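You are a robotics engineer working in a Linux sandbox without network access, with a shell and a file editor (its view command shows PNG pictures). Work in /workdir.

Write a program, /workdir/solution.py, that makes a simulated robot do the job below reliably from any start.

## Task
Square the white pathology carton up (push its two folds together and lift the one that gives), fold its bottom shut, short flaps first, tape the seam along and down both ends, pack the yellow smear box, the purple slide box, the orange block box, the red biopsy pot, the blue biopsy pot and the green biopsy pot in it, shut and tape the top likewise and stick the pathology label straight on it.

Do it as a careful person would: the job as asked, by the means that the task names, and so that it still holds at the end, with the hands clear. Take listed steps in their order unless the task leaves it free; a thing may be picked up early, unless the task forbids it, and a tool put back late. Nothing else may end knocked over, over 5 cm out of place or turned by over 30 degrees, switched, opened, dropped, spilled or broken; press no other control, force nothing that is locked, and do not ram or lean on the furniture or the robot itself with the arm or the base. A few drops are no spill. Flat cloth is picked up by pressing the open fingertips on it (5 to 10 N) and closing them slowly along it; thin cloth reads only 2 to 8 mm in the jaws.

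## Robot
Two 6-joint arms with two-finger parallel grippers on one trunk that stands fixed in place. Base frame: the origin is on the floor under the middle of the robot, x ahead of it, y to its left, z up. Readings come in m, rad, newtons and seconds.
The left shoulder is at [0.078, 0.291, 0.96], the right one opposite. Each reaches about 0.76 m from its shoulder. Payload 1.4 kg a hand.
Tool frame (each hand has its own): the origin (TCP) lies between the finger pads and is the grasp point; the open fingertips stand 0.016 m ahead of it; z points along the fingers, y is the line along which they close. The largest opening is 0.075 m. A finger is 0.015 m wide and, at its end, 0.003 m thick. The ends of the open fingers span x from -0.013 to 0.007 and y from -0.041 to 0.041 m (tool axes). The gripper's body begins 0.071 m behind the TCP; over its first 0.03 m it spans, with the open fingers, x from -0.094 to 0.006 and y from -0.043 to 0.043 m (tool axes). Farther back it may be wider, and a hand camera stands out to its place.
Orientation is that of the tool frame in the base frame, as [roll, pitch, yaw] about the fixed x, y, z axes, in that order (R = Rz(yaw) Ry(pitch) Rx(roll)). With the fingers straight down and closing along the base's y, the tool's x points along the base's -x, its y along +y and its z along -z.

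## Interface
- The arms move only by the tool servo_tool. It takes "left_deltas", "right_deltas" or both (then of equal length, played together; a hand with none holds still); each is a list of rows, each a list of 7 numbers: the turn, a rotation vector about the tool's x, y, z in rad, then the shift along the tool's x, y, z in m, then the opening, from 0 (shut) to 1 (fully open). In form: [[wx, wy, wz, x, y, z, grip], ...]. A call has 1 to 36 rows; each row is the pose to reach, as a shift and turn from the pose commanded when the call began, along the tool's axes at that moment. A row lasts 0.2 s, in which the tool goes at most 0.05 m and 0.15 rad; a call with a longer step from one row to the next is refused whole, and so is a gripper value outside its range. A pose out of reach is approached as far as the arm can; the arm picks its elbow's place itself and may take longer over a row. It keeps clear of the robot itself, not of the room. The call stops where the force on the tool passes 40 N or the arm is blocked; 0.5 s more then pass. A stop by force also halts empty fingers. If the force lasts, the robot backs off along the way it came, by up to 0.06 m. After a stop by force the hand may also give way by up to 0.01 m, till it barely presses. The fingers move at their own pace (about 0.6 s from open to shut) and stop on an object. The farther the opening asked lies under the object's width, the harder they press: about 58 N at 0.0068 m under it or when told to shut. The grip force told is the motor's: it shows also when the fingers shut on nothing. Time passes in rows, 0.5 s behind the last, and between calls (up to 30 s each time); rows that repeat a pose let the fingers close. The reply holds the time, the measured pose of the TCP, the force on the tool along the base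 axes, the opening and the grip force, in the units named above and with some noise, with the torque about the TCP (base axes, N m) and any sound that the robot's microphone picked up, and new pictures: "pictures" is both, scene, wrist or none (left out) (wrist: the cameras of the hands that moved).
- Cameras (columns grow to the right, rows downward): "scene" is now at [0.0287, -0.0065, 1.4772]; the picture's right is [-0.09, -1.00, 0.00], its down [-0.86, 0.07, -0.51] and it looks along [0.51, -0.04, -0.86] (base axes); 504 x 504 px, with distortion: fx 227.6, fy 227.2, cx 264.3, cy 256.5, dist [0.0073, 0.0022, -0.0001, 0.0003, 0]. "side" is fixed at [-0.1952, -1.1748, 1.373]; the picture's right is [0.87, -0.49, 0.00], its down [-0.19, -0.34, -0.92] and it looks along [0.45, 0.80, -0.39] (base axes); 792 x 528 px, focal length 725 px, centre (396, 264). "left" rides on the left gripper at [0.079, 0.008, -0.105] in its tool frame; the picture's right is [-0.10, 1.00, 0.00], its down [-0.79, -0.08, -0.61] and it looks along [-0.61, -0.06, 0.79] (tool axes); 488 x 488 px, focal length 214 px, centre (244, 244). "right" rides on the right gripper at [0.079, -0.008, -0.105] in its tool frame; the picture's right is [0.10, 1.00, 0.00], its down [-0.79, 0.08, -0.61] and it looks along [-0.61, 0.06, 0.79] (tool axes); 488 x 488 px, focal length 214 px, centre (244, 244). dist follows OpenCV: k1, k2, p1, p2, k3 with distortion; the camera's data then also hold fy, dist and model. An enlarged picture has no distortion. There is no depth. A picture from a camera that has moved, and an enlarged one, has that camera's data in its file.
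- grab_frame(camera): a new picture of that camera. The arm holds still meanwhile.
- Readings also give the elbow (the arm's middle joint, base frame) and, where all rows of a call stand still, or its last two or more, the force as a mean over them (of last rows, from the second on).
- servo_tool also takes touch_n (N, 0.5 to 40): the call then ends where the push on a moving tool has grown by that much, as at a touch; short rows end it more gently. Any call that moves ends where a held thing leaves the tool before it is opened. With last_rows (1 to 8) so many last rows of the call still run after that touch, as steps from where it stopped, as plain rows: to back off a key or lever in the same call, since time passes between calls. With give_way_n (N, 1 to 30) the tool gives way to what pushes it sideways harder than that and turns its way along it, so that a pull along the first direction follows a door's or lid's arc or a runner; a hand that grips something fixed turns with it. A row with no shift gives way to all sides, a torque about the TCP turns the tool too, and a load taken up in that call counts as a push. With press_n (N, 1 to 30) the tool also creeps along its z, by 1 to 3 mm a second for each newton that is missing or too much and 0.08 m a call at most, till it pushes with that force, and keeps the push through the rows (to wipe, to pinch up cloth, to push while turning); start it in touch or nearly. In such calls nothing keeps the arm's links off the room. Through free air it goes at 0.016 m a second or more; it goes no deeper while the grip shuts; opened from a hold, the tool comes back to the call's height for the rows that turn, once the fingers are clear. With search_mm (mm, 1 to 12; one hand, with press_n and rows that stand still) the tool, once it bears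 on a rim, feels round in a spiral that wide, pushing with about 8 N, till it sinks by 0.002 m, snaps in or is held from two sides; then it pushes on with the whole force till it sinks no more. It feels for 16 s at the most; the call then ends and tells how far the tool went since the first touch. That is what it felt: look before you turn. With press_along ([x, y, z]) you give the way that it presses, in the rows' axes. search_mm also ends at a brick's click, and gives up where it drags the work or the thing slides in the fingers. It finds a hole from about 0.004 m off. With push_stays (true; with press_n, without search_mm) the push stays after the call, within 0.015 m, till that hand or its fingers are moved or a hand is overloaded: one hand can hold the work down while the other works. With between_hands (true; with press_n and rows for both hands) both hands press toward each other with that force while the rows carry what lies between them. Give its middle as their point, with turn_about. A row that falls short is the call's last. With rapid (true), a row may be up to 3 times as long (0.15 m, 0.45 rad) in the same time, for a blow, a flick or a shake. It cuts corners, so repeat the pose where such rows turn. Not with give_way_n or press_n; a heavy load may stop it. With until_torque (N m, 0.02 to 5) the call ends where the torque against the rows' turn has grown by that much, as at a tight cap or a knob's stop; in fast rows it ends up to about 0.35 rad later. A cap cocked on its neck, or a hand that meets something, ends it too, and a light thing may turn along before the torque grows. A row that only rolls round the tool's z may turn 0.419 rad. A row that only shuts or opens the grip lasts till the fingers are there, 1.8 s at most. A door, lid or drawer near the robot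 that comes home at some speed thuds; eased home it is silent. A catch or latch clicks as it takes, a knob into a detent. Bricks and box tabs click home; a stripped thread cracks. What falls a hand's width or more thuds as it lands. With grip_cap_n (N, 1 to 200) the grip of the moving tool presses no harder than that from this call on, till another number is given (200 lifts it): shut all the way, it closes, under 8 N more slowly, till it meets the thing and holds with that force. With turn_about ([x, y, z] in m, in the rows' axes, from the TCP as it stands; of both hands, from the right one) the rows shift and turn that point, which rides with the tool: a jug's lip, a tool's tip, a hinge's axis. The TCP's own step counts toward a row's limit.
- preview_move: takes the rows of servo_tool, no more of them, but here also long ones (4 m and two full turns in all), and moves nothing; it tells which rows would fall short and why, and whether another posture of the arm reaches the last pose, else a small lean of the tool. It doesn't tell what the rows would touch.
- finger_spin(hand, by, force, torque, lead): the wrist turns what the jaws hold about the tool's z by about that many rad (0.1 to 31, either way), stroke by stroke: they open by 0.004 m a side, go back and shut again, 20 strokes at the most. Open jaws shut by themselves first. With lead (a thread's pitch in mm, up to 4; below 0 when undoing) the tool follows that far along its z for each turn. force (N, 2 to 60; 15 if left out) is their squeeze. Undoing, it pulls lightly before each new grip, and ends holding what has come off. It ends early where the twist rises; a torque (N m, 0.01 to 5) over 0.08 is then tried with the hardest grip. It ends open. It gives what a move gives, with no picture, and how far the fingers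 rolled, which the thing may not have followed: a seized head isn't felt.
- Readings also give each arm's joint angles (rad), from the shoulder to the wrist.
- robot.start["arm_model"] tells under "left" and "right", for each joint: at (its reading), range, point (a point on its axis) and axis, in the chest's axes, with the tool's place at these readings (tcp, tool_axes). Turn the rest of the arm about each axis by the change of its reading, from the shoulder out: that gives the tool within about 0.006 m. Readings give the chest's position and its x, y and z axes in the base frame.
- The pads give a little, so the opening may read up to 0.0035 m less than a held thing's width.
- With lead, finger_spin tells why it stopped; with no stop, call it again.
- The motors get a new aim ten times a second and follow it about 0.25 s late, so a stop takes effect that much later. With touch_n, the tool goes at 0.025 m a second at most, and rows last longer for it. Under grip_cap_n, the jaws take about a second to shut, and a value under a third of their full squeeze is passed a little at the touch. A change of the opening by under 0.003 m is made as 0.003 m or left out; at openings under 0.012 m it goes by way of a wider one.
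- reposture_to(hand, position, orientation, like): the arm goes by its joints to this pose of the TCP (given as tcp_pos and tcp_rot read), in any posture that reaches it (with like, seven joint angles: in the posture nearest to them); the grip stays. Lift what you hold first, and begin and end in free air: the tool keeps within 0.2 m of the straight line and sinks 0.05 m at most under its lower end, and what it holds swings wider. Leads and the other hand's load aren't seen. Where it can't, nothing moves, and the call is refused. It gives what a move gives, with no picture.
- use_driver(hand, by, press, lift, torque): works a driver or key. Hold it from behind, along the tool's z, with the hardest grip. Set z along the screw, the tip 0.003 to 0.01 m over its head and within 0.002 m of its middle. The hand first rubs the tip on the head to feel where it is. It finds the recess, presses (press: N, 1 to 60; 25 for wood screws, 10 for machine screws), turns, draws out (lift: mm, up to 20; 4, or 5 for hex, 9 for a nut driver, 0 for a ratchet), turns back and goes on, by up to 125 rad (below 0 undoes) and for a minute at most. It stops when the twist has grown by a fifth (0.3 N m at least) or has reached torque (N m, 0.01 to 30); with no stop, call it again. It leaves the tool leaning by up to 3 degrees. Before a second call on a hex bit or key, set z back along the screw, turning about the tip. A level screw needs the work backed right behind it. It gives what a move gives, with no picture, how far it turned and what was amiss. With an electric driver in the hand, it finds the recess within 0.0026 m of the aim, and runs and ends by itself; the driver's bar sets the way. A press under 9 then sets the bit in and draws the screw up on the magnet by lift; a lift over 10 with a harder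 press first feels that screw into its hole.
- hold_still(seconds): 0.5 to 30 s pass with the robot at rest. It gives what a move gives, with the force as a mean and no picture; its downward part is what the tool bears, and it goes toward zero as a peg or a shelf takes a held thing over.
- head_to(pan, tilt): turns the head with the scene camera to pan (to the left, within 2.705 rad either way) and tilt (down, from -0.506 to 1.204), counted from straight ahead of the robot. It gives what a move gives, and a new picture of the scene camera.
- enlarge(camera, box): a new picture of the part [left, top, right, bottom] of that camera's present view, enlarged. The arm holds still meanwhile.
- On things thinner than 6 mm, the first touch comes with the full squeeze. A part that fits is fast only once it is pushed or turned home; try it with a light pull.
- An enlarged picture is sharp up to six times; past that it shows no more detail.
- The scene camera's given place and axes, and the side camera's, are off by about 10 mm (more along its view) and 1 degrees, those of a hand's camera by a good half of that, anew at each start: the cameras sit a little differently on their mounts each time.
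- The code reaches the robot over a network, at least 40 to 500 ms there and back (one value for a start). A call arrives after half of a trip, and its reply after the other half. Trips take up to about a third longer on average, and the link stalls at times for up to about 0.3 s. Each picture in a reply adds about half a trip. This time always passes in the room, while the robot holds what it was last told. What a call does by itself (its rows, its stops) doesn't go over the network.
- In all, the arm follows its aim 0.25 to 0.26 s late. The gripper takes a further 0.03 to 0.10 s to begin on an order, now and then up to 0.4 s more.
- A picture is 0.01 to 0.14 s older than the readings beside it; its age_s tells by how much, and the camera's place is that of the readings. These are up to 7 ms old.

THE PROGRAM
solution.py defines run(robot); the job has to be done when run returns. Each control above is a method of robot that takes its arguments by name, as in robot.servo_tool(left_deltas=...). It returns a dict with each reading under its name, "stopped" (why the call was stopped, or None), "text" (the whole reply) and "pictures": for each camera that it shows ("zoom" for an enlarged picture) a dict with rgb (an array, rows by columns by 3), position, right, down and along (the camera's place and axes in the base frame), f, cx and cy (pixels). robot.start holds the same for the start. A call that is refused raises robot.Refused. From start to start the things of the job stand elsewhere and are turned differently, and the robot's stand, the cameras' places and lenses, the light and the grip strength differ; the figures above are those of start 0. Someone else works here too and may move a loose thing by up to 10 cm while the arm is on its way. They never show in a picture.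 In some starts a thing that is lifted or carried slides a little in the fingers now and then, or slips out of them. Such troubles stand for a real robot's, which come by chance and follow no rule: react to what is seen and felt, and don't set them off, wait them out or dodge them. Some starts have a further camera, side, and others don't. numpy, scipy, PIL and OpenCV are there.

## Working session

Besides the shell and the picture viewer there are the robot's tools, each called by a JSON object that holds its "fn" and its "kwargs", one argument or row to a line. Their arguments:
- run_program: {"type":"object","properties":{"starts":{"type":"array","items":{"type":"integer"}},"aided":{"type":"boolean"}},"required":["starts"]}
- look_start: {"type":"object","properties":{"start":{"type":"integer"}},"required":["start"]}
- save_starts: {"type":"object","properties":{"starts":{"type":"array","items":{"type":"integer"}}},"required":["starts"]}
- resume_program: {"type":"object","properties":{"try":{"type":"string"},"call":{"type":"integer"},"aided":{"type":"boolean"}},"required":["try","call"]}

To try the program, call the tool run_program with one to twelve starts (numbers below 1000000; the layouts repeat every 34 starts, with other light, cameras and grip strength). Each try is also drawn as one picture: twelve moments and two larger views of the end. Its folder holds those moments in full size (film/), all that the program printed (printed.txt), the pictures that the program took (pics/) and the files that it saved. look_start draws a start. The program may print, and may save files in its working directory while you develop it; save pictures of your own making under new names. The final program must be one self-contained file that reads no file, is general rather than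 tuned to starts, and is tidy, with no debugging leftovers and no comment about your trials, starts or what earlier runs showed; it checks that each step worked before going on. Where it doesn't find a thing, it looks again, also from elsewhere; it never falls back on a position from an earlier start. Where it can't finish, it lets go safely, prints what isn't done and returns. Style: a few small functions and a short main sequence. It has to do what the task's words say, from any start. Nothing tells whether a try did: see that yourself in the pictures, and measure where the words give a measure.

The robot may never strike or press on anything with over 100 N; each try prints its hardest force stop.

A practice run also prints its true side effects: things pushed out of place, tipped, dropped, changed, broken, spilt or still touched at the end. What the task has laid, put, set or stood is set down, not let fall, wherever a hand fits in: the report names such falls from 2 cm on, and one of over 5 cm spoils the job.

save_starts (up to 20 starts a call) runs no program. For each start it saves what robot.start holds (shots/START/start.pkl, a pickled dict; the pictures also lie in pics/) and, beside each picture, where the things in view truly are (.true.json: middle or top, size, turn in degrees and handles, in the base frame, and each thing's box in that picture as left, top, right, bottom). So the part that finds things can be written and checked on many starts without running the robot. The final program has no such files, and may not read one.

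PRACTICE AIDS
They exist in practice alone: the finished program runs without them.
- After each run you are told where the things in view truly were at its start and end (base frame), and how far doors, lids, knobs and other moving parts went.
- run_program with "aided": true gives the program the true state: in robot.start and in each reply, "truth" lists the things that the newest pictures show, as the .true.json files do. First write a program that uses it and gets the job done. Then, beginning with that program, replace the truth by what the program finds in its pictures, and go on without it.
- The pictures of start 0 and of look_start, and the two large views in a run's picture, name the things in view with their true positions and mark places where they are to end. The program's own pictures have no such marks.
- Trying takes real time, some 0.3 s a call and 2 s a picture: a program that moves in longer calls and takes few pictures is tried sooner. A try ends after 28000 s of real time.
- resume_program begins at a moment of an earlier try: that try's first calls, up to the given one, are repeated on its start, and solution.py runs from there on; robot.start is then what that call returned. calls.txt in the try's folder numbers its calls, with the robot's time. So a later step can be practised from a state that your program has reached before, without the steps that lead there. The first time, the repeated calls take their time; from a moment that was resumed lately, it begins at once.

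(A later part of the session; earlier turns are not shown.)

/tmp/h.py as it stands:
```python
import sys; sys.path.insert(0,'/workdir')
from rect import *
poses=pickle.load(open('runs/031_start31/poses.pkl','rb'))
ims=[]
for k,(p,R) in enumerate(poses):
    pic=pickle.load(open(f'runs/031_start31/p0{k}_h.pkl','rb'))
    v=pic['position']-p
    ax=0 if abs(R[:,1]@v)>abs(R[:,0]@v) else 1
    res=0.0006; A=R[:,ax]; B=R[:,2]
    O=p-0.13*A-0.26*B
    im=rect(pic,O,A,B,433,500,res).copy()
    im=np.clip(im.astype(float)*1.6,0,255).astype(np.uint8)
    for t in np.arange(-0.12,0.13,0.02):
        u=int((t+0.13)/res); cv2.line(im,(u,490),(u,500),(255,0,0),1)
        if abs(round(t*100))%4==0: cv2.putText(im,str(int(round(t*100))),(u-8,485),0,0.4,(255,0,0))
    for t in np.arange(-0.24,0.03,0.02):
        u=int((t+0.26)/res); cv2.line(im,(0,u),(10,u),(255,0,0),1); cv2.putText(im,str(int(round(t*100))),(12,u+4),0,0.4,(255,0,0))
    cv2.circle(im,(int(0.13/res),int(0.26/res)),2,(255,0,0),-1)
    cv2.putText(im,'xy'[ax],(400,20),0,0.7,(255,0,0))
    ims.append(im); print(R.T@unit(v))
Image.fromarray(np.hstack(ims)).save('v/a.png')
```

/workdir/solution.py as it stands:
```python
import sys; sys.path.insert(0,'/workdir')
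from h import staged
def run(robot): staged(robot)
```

```bash
cd /workdir && ls && wc -l src/*.py && cat go.sh merge.sh build.sh
```

```text
__pycache__
body.py
build.sh
cnt
collect.py
conf.json
dev.py
dry.sh
e1.py
e2.py
e3.py
e4.py
e5.py
e6.py
ed.py
fake
go.sh
h.py
kin.py
lay.py
main.py
merge.sh
mkfake.py
mot.py
off.py
old_src12
old_src13
old_src14
old_src15
old_src7
old_src8
pics
rect.py
resume.txt
runs
s1.py
s10.py
s11.py
s12.py
s13.py
s14.py
s2.py
s3.py
s4.py
s5.py
s6.py
s7.py
s8.py
s9.py
safe_104.py
sheet.sh
sheetn.sh
shots
solution.py
src
start0
t1.py
t10.py
t11.py
t12.py
t13.py
t14.py
t15.py
t16.py
t17.py
t18.py
t19.py
t2.py
t20.py
t21.py
t22.py
t23.py
t24.py
t25.py
t26.py
t27.py
t28.py
t29.py
t3.py
t30.py
t31.py
t32.py
t33.py
t4.py
t5.py
t6.py
t7.py
t8.py
t9.py
tools_m.py
use.sh
v
vt.py
   479 src/a_motion.py
   150 src/b_eyes.py
   531 src/b_scene.py
   468 src/c_job.py
   199 src/d_tape.py
   123 src/e_pack.py
    83 src/f_label.py
    49 src/y_job.py
     4 src/z_main.py
  2086 total
#!/bin/bash
# go.sh "runs/N stage"|"" until "talk,stages" [start|all]: build, configure the dev stub, dry run; ONLY=a,b picks the steps
cd /workdir; ./build.sh; export OMP_NUM_THREADS=1 OPENBLAS_NUM_THREADS=1
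printf "import sys; sys.path.insert(0,'/workdir')\nfrom h import staged\ndef run(robot): staged(robot)\n" > solution.py
python - "$1" "$2" "$3" "$ONLY" <<'Q'
import sys,json; json.dump({'from':sys.argv[1],'until':sys.argv[2],'talk':sys.argv[3].split(','),'only':[s for s in sys.argv[4].split(',') if s]},open('/workdir/conf.json','w'))
Q
[ "$4" = none ] || python h.py $4 2>&1 | tail -${TAIL:-36} | cut -c1-${CUT:-220}
#!/bin/bash
# writes the self-contained solution.py from src/
cd /workdir; cat src/[a-y]_*.py | grep -v -E '^\s*dev\(' > solution.py; python -m pyflakes solution.py 2>/dev/null; python -c "import solution"; wc -l solution.py
#!/bin/bash
cat /workdir/src/[a-z]_*.py > /workdir/main.py
```

```bash
cd /workdir && cat src/a_motion.py
```

```text
"""Squares a flat carton up, shuts and tapes its bottom, packs it, shuts and tapes its top and labels it."""
import contextlib
import copy

import cv2
import numpy as np
from scipy.optimize import least_squares
from scipy.spatial.transform import Rotation

HANDS = ('left', 'right')
ENDS = (('left', 1), ('right', -1))
TABLE = 0.74
Z = np.array([0., 0., 1.])
NO_PUSH = np.zeros(3)


class Trouble(Exception):
    """A step did not work."""


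class Unseen(Trouble):
    """A thing is not seen, or not as it should be."""


class NoWay(Trouble):
    """A hand cannot get to a pose."""


class Stopped(Trouble):
    """The robot has cut a move short."""


# ---------------------------------------------------------------- geometry

def sind(a):
    return np.sin(np.radians(a))


def cosd(a):
    return np.cos(np.radians(a))


def unit(v):
    return np.asarray(v, float) / np.linalg.norm(v)


def bearing(v):
    return np.degrees(np.arctan2(v[1], v[0]))


def wrap(a, period=360):
    return (a + period / 2) % period - period / 2


def turn(v):
    return Rotation.from_rotvec(v).as_matrix()


def turn_of(R):
    return Rotation.from_matrix(R).as_rotvec()


def yawed(a):
    return turn(np.radians(a) * Z)


def frame(z, x):
    z = unit(z)
    x = unit(x - z * (x @ z))
    return np.column_stack([x, np.cross(z, x), z])


def lean(ahead, side, pitch, tilt=0):
    """Tool frame that points down, pitched toward ahead and tilted toward side, with its camera behind."""
    return frame(sind(pitch) * ahead + cosd(pitch) * (sind(tilt) * side - cosd(tilt) * Z), -ahead)


def beads(*segments):
    """Spheres (x, y, z, radius) along segments (start, end, radius)."""
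    rows = [np.r_[p, r] for a, b, r in segments
            for p in np.linspace(a, b, 2 + int(np.linalg.norm(np.subtract(b, a)) / max(r, 0.012)))]
    return np.array(rows).reshape(-1, 4)


def distance(points, block):
    """Signed distance of points from a block (centre, axes, half sizes)."""
    centre, axes, half = block
    d = np.abs((points - centre) @ axes) - half
    return np.linalg.norm(np.maximum(d, 0), axis=-1) + np.minimum(d.max(-1), 0)


# ---------------------------------------------------------------- arms

class Chain:
    """Kinematics of one arm."""
    USED = [0, 1, 3, 4, 5, 6]
    SHY = np.array([1, 1, 14, 1, 1, 1])  # A straight elbow does not bend again.

    def __init__(self, start, name):
        model, chest = start['arm_model'][name], np.array(start['chest position'])
        self.zero = np.array(model['at'])[self.USED]
        self.low, self.high = np.array(model['range'])[self.USED].T
        self.points = np.array(model['point'])[self.USED] + chest
        self.axes = np.array([unit(a) for a in np.array(model['axis'])[self.USED]])
        self.cross = np.array([np.cross(np.eye(3), a) for a in self.axes])
        self.tcp = np.array(model['tcp']) + chest
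        self.tool = Rotation.from_matrix(np.array(model['tool_axes']).T).as_matrix()

    def links(self, q):
        """Tool place and frame, joint places and joint axes, for one posture or many."""
        d = (np.asarray(q) - self.zero)[..., None, None]
        turns = np.eye(3) + np.sin(d) * self.cross + (1 - np.cos(d)) * (self.cross @ self.cross)
        R, t = np.broadcast_to(np.eye(3), d.shape[:-3] + (3, 3)), 0
        points, axes = [], []
        for k, (p, a) in enumerate(zip(self.points, self.axes)):
            points.append(R @ p + t)
            axes.append(R @ a)
            R = R @ turns[..., k, :, :]
            t = points[-1] - R @ p
        return R @ self.tcp + t, R @ self.tool, np.stack(points, -2), np.stack(axes, -2)

    def pose(self, q):
        return self.links(q)[:2]

    def jacobian(self, q):
        p, _, points, axes = self.links(q)
        return np.vstack([np.cross(axes, p - points).T, axes.T])

    def near(self, p, R, q, rounds=40, tip=NO_PUSH, margin=0):
        """The posture next to q that comes nearest to a pose of the tip, and by how much it misses; the turn gives way first."""
        low, high = self.low + margin * self.SHY, self.high - margin
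        for _ in range(rounds):
            p0, R0, points, axes = self.links(q)
            p0 = p0 + R0 @ tip
            miss = np.r_[p - p0, 0.03 * turn_of(R @ R0.T)]
            J = np.vstack([np.cross(axes, p0 - points).T, 0.03 * axes.T])
            for _ in range(3):
                step = J.T @ np.linalg.solve(J @ J.T + 2e-5 * np.eye(6), miss)
                free = np.where(step > 0, q < high, q > low) | (step == 0)
                if free.all():
                    break
                J *= free
            q = np.clip(q + step * 0.4 / max(0.4, np.abs(step).max()), low, high)
            if np.abs(step).max() < 1e-4:
                break
        return q, np.linalg.norm(miss)

    def solve(self, p, R, tip=NO_PUSH, most=1e-4):
        """A posture for a pose of the tip, or None."""
        facing = np.radians(bearing(p - R @ (tip + [0.044, 0, 0.15]) - self.points[0])) * self.axes[0][2]
        found = []
        for roll in (0, -1.6, 1.6):
            found.append(self.near(p, R, np.array([facing, 0.4, 1.4, 0.6, 1.57, roll]), 25, tip, 0.04))
            if found[-1][1] < 1e-4:
                break
        q, miss = min(found, key=lambda result: result[1])
        return q if miss < most else None

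    def slack(self, q):
        return np.minimum(q - self.low, self.high - q).min()


class Arm:
    """One arm: where its tip is wanted, how hard it is to push, and the command that makes the soft joints do so.
    told is the arm as its readings and commands have it; chain is the arm with the offsets of its joints and its base."""
    MISS = 0.008
    STIFFNESS = np.array([80., 80., 80., 10., 10., 10.])
    FRICTION, DRAG = np.array([[0.0045, 0.0078, 0.006, 0.0195, 0.0195, 0.016], [0.001, 0.002, 0.0023, 0.0057, 0.004, 0.004]])
    SAG = np.array([0, -0.0038, -0.0036, 0, 0, 0])
    PALM = beads(*[((x, -0.028, -0.086), (x, 0.028, -0.086), 0.017) for x in (-0.079, -0.044, -0.009)],
                 ((-0.044, 0, -0.125), (-0.044, 0, -0.17), 0.036),
                 ((0.085, 0, -0.108), (0.085, 0, -0.108), 0.022), ((0.085, 0, -0.108), (-0.01, 0, -0.14), 0.008))
    FINGER = beads(((0.004, 0.001, 0.014), (0.002, 0.007, -0.015), 0.003), ((0.002, 0.007, -0.015), (-0.004, 0.015, -0.06), 0.009),
                   ((-0.011, 0.001, 0.014), (-0.036, 0.005, -0.017), 0.003), ((-0.036, 0.005, -0.017), (-0.083, 0.008, -0.056), 0.006),
                   ((-0.02, 0.015, -0.035), (-0.055, 0.015, -0.058), 0.01))

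    def __init__(self, name, start):
        self.name = name
        self.told, self.chain = Chain(start, name), Chain(start, name)
        self.grip = 1.0
        self.tip = np.zeros(3)
        self.read(start)
        self.sent = self.reading
        self.restart()
        self.drop()

    def read(self, reply):
        self.reading = np.array(reply[self.name + '_tcp_pos']), Rotation.from_euler('xyz', reply[self.name + '_tcp_rot']).as_matrix()
        self.q = self.told.near(*self.reading, np.array(reply[self.name + '_joint angles'])[Chain.USED], 5)[0]
        self.pos, self.rot = self.chain.pose(self.q)
        self.width = reply[self.name + '_gripper_width']

    def restart(self):
        self.p, self.R = self.pos, self.rot
        self.wanted = self.turned = self.q
        self.push = NO_PUSH
        self.way, self.bend, self.trim, self.friction = np.zeros((4, 6))

    def correct(self, offsets, shift):
        self.chain.zero, self.chain.points, self.chain.tcp = self.told.zero - offsets, self.told.points + shift, self.told.tcp + shift
        (self.pos, self.rot), (self.p, self.R) = self.chain.pose(self.q), self.chain.pose(self.wanted)

    def take(self, weight, centre, shape):
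        self.weight, self.centre, self.cargo = weight, np.asarray(centre, float), shape
        self.source, self.span = (self.p, self.R), self.width

    def drop(self):
        self.take(0.0, NO_PUSH, beads())

    @contextlib.contextmanager
    def bare(self):
        """Leave what the hand holds out of its body for a while."""
        cargo, self.cargo = self.cargo, beads()
        try:
            yield
        finally:
            self.cargo = cargo

    @property
    def at(self):
        return self.pos + self.rot @ self.tip

    @property
    def goal(self):
        return self.p + self.R @ self.tip

    def holds(self, width):
        return abs(self.width - width) < 0.006

    def error(self):
        return np.linalg.norm(self.at - self.goal) + 0.1 * np.linalg.norm(turn_of(self.rot @ self.R.T))

    def posture(self, p, R, most=1e-4):
        return self.chain.solve(p, R, self.tip, most)

    def reaches(self, *poses):
        return all(self.posture(*pose[:2]) is not None for pose in poses)

    def softness(self, way):
        """How far the tool's command has to lead for each newton that the tip pushes this way."""
        J = self.chain.jacobian(self.wanted)
        return np.linalg.norm(J[:3] @ (J.T @ np.r_[way, np.cross(self.R @ self.tip, way)] / self.STIFFNESS))

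    def lead(self):
        return self.way * self.friction + self.bend

    def command(self):
        asked = np.clip(self.wanted + self.lead() + self.trim, self.chain.low + 0.028 * Chain.SHY, self.chain.high - 0.01)
        return (*self.told.pose(asked), self.grip)

    def aim(self, q, grip, push):
        """The joints give under the push and the load, and their friction grows with all that they bear."""
        self.p, self.R, points, axes = self.chain.links(q)
        self.wanted, self.grip, self.push = q, grip, push

        def torque(place, force, joints=6):
            return (np.cross(place - points, force) * axes).sum(1) * (np.arange(6) < joints)

        pushing, lifting = torque(self.goal, push), torque(self.p + self.R @ self.centre, self.weight * Z)
        own = (torque(points[1:3].mean(0), 15 * Z, 2) + torque(points[2:4].mean(0), 12 * Z, 3) + torque(points[4], 6 * Z, 4)
               + torque(self.p - self.R @ [0.03, 0, 0.1], 8 * Z))
        self.bend = (pushing + lifting) / self.STIFFNESS + self.SAG
        self.friction = self.FRICTION + self.DRAG * np.abs(pushing + lifting + own)
        urge = q + 0.15 * pushing / self.STIFFNESS
        turns = np.abs(urge - self.turned) > 0.0015
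        self.way = np.where(turns, np.sign(urge - self.turned), self.way)
        self.turned = np.where(turns | ((urge - self.turned) * self.way > 0), urge, self.turned)
        return self.command()

    def reach(self, p, R, grip, push):
        q, miss = self.chain.near(p, R, self.wanted, tip=self.tip, margin=0.04)
        dev('miss', self.name, miss)
        if miss > self.MISS:
            raise NoWay(f'the {self.name} hand cannot reach {np.round(p, 3)}')
        return self.aim(q, grip, push)

    def learn(self, normal=None):
        """Trim the command by what is left of the error; in touch with a face, take the face's place as felt."""
        if normal is not None:
            self.p = self.p + normal * ((self.at - self.goal) @ normal)
            before, self.wanted = self.wanted, self.chain.near(self.p, self.R, self.wanted)[0]
            self.turned = self.turned + self.wanted - before
        error = self.wanted - self.q
        self.trim = self.trim + error * np.where(error * self.way > 0, 0.9, 0.4)
        self.way = np.where(np.abs(error) > 0.003, np.sign(error), self.way)
        return self.command()

    def body(self, q, grip=None):
        """Centres and radii of spheres that cover the hand, its load and the arm; the upper arm's come last."""
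        p, R, points, _ = self.chain.links(q)
        finger = self.FINGER + [0, 0.0375 * (self.grip if grip is None else grip), 0, 0]
        hand = np.vstack([finger, finger * [1, -1, 1, 1], self.PALM, self.cargo])
        centres, radii = [p[..., None, :] + hand[:, :3] @ np.swapaxes(R, -1, -2)], [hand[:, 3]]
        for k, count, radius in ((3, 3, 0.046), (2, 7, 0.042), (1, 6, 0.04)):
            t = np.linspace(0, 1, count)[:, None]
            centres.append(points[..., k + 1, None, :] * (1 - t) + points[..., k, None, :] * t)
            radii.append(np.full(count, radius))
        return np.concatenate(centres, -2), np.concatenate(radii)


class Bot:
    """Both arms, and the things that their free moves go round."""

    def __init__(self, robot):
        self.robot, self.last, self.tries = robot, robot.start, 0
        self.arm = {h: Arm(h, robot.start) for h in HANDS}
        level = np.eye(3)
        self.things = {'table': ([0.7, 0, TABLE - 0.1], level, [0.53, 1.2, 0.1]),
                       'platform': ([0.0426, 0, 0.819], level, [0.1216, 0.4354, 0.035]),
                       'mast': ([-0.02, 0, 1.2], level, [0.07, 0.07, 0.4]), 'head': ([0, 0, 1.5], level, [0.13, 0.13, 0.13])}

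    def call(self, name, **arguments):
        try:
            reply = getattr(self.robot, name)(**arguments)
        except self.robot.Refused as refusal:
            raise Trouble(str(refusal)) from refusal
        if 'left_tcp_pos' in reply:
            self.last = reply
            for arm in self.arm.values():
                arm.read(reply)
        return reply

    def heard(self, sound):
        return any(line.startswith('heard') and sound in line for line in self.last['text'].split('\n'))

    def play(self, rows, **options):
        """Send rows of commanded poses (p, R, grip), in as many calls as they need."""
        done, total = 0, max(map(len, rows.values()))
        while done < total:
            deltas = {}
            for h, poses in rows.items():
                p0, R0 = self.arm[h].sent
                deltas[h] = np.array([[*turn_of(R0.T @ R), *(R0.T @ (p - p0)), g] for p, R, g in poses[done:done + 36]])
            n = min(1 + np.argmax(np.r_[np.linalg.norm(d[:-1, :3], axis=1) > 1.8, True]) for d in deltas.values())
            reply = self.call('servo_tool', rapid=True, **{h + '_deltas': d[:n].tolist() for h, d in deltas.items()}, **options)
            done += n
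            for h in rows:
                arm = self.arm[h]
                arm.sent = arm.told.pose(arm.q + arm.lead()) if f'{h} hand out of reach' in reply['text'] else rows[h][done - 1][:2]
            if reply['stopped']:
                self.after_stop(rows)
                raise Stopped(reply['stopped'])

    def after_stop(self, moved):
        """A stop makes both hands' commands their measured poses; a hand that was only holding takes up its push again."""
        for h, arm in self.arm.items():
            arm.sent = arm.reading
            if h in moved or not arm.push.any():
                arm.restart()
        for h, arm in self.arm.items():
            if arm.push.any():
                push, arm.push = arm.push, NO_PUSH
                self.go(h, push=push)

    def move(self, paths, speed=0.15, spin=0.6, rest=1, **options):
        """paths: hand -> waypoints (p, R, grip, push), None or left out for unchanged, passed in step by the hands."""
        rows, arms = {h: [] for h in paths}, {h: copy.copy(self.arm[h]) for h in paths}
        for k in range(max(map(len, paths.values()))):
            legs, n = {}, 1
            for h, way in paths.items():
                arm = arms[h]
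                now = (arm.goal, arm.R, arm.grip, arm.push)
                p, R, grip, push = [a if b is None else b for a, b in zip(now, (*way[min(k, len(way) - 1)], None, None, None))]
                legs[h] = now, p - now[0], turn_of(arm.R.T @ R), grip, push - arm.push
                n = max(n, *(np.linalg.norm(legs[h][i]) / most for i, most in ((1, 0.2 * speed), (2, 0.2 * spin), (4, 2))))
            n = int(np.ceil(n - 1e-6))
            for h, (now, shift, twist, grip, more) in legs.items():
                rows[h] += [arms[h].reach(now[0] + shift * t, now[1] @ turn(twist * t), grip, now[3] + more * t)
                            for t in np.arange(1, n + 1) / n]
        for h in paths:
            vars(self.arm[h]).update(vars(arms[h]))
        self.play({h: r + r[-1:] * rest for h, r in rows.items()}, **options)

    def go(self, h, p=None, R=None, grip=None, push=None, **options):
        self.move({h: [(p, R, grip, push)]}, **options)

    def both(self, steps, **options):
        self.move({h: [step[h] for step in steps] for h in steps[0]}, **options)

    def use(self, tip):
        for arm in self.arm.values():
            arm.tip = tip

    def settle(self, *hands, within=0.002, tries=2):
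        for _ in range(tries):
            off = [h for h in hands or HANDS if self.arm[h].error() > within]
            if any(self.arm[h].error() > 0.07 for h in off):
                raise Trouble('a hand is held up')
            if off:
                self.play({h: [self.arm[h].learn()] * 2 for h in off})

    def track(self, steps, speed=0.05, within=0.004, most=8):
        """Pass the steps one by one; what a tip falls short by is added to its push, up to most newtons."""
        extra = {h: NO_PUSH for h in steps[0]}
        for step in steps:
            for _ in range(3):
                self.move({h: [(p, R, g, push + extra[h])] for h, (p, R, g, push) in step.items()}, speed=speed, rest=0)
                short = {h: self.arm[h].goal - self.arm[h].at for h in step}
                for h in step:
                    more = extra[h] + 180 * short[h]
                    extra[h] = more * most / max(np.linalg.norm(more), most)
                if max(map(np.linalg.norm, short.values())) < within:
                    break

    def clearance(self, h, q, grip=None, but=()):
        """The least gap between an arm in these postures and the things, the other arm and its own shoulder."""
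        arm, other = self.arm[h], self.arm[HANDS[h == 'left']]
        centres, radii = arm.body(q, grip)
        gaps = [(distance(centres, block) - radii)[..., :-6].min(-1) for name, block in self.things.items() if name not in but]
        for mine, places, sizes in ((slice(None), *other.body(other.wanted)),
                                    (slice(-16), arm.chain.points[1] - np.outer([0, 0.05, 0.1], Z), 0.035)):
            squares = (centres[..., mine, :] ** 2).sum(-1)[..., None] + (places ** 2).sum(-1) - 2 * centres[..., mine, :] @ places.T
            gaps.append((np.sqrt(np.abs(squares)) - radii[mine, None] - sizes).min((-1, -2)) - 0.015)
        return np.min(gaps, axis=0)

    def leeway(self, h, poses, grip=None, but=()):
        """The least gap round a hand at these poses, less a little where it can hardly reach them; -1 where it cannot."""
        arm = self.arm[h]
        postures = [arm.posture(*pose[:2]) for pose in poses]
        if any(q is None for q in postures):
            return -1
        return min(0.015, self.clearance(h, np.array(postures), grip, ('table', *but)).min()) - 0.05 * max(0, 0.3 - min(map(arm.chain.slack, postures)))

    def route(self, h, goal, grip, but):
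        """Postures from the present one to the goal, by way of two others where the straight way is not clear."""
        arm, chance = self.arm[h], np.random.default_rng(0)
        ends = np.array([arm.wanted, goal])
        room = self.clearance(h, ends, grip, but)

        def judged(middle):
            corners = np.vstack([ends[0], middle, ends[1]])
            way = np.vstack([np.linspace(a, b, 2 + int(np.abs(b - a).max() / 0.04))[1:] for a, b in zip(corners, corners[1:])])
            wanted = np.min([np.abs(way - q).max(1) * 0.06 + r - 0.004 for q, r in zip(ends, room)], axis=0).clip(None, 0.03)
            lack = (wanted - self.clearance(h, way, grip, but)).clip(0)
            cost = 80 * np.linalg.norm(lack) + np.linalg.norm(np.diff(corners, axis=0), axis=1).sum()
            return cost, (lack / np.maximum(wanted, 0.006)).max(), middle, way

        def raised(up, back):
            return np.array([arm.chain.near(p + up * Z - back * R[:, 2], R, q, 8)[0] for q, p, R in zip(ends, *arm.chain.pose(ends))])

        best = judged(np.linspace(*ends, 4)[1:3])
        if best[1] > 0.1:
            best = min([best] + [judged(raised(up, back)) for up in (0, 0.04, 0.08, 0.14) for back in (0, 0.05)], key=lambda way: way[0])
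        for k in range(500):
            if best[1] < 0.1 + k / 1000:
                return best[3]
            trial = best[2] + chance.normal(0, chance.choice([0.04, 0.1, 0.25]), 6) * chance.choice([[1, 0], [0, 1], [1, 1]])[:, None]
            best = min(best, judged(np.clip(trial, arm.chain.low + 0.05 * Chain.SHY, arm.chain.high - 0.08)), key=lambda way: way[0])
        raise NoWay(f'the {h} hand finds no free way')

    def travel(self, h, p, R, grip=None, speed=0.35, but=()):
        """Move a hand's tip through free air to a pose."""
        arm = self.arm[h]
        grip = arm.grip if grip is None else grip
        goal = arm.posture(p, R, arm.MISS)
        if goal is None:
            raise NoWay(f'the {h} hand cannot reach {np.round(p, 3)}')
        dev('miss', h, 0.03 * np.linalg.norm(turn_of(R.T @ arm.chain.pose(goal)[1])))
        self.settle(h, within=0.014)
        arm.trim = np.zeros(6)
        way = np.vstack([arm.wanted, self.route(h, goal, max(grip, arm.grip), but)])
        places, frames = arm.chain.pose(way)
        twists = Rotation.from_matrix(frames[1:] @ frames[:-1].transpose(0, 2, 1)).magnitude()
        lengths = np.max([np.linalg.norm(np.diff(places, axis=0), axis=1), 0.28 * twists, 0.28 * np.abs(np.diff(way, axis=0)).max(1)], axis=0)
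        along = np.r_[0, np.cumsum(lengths + 1e-6)]
        n = 2 + int(1.3 * along[-1] / (0.2 * speed))
        t = np.arange(1, n + 1) / n
        marks = along[-1] * (0.5 * t + 0.25 * (1 - np.cos(np.pi * t)))
        rows = [arm.aim(q, grip, NO_PUSH) for q in np.column_stack([np.interp(marks, along, joint) for joint in way.T])]
        self.play({h: rows + rows[-1:]})

    def park(self, *hands):
        """Put hands aside, out of the head camera's view of the table; if none are named, those that are free."""
        for h, side in ENDS:
            arm, out = self.arm[h], yawed(55 * side)
            place = np.array([0.25, 0.57 * side, 1.0])
            if (h in hands or not (hands or arm.weight or arm.push.any())) and np.linalg.norm(arm.p - place) > 0.01:
                R = lean(out[:, 0], out[:, 1], 15)
                self.travel(h, place + R @ arm.tip, R)
```

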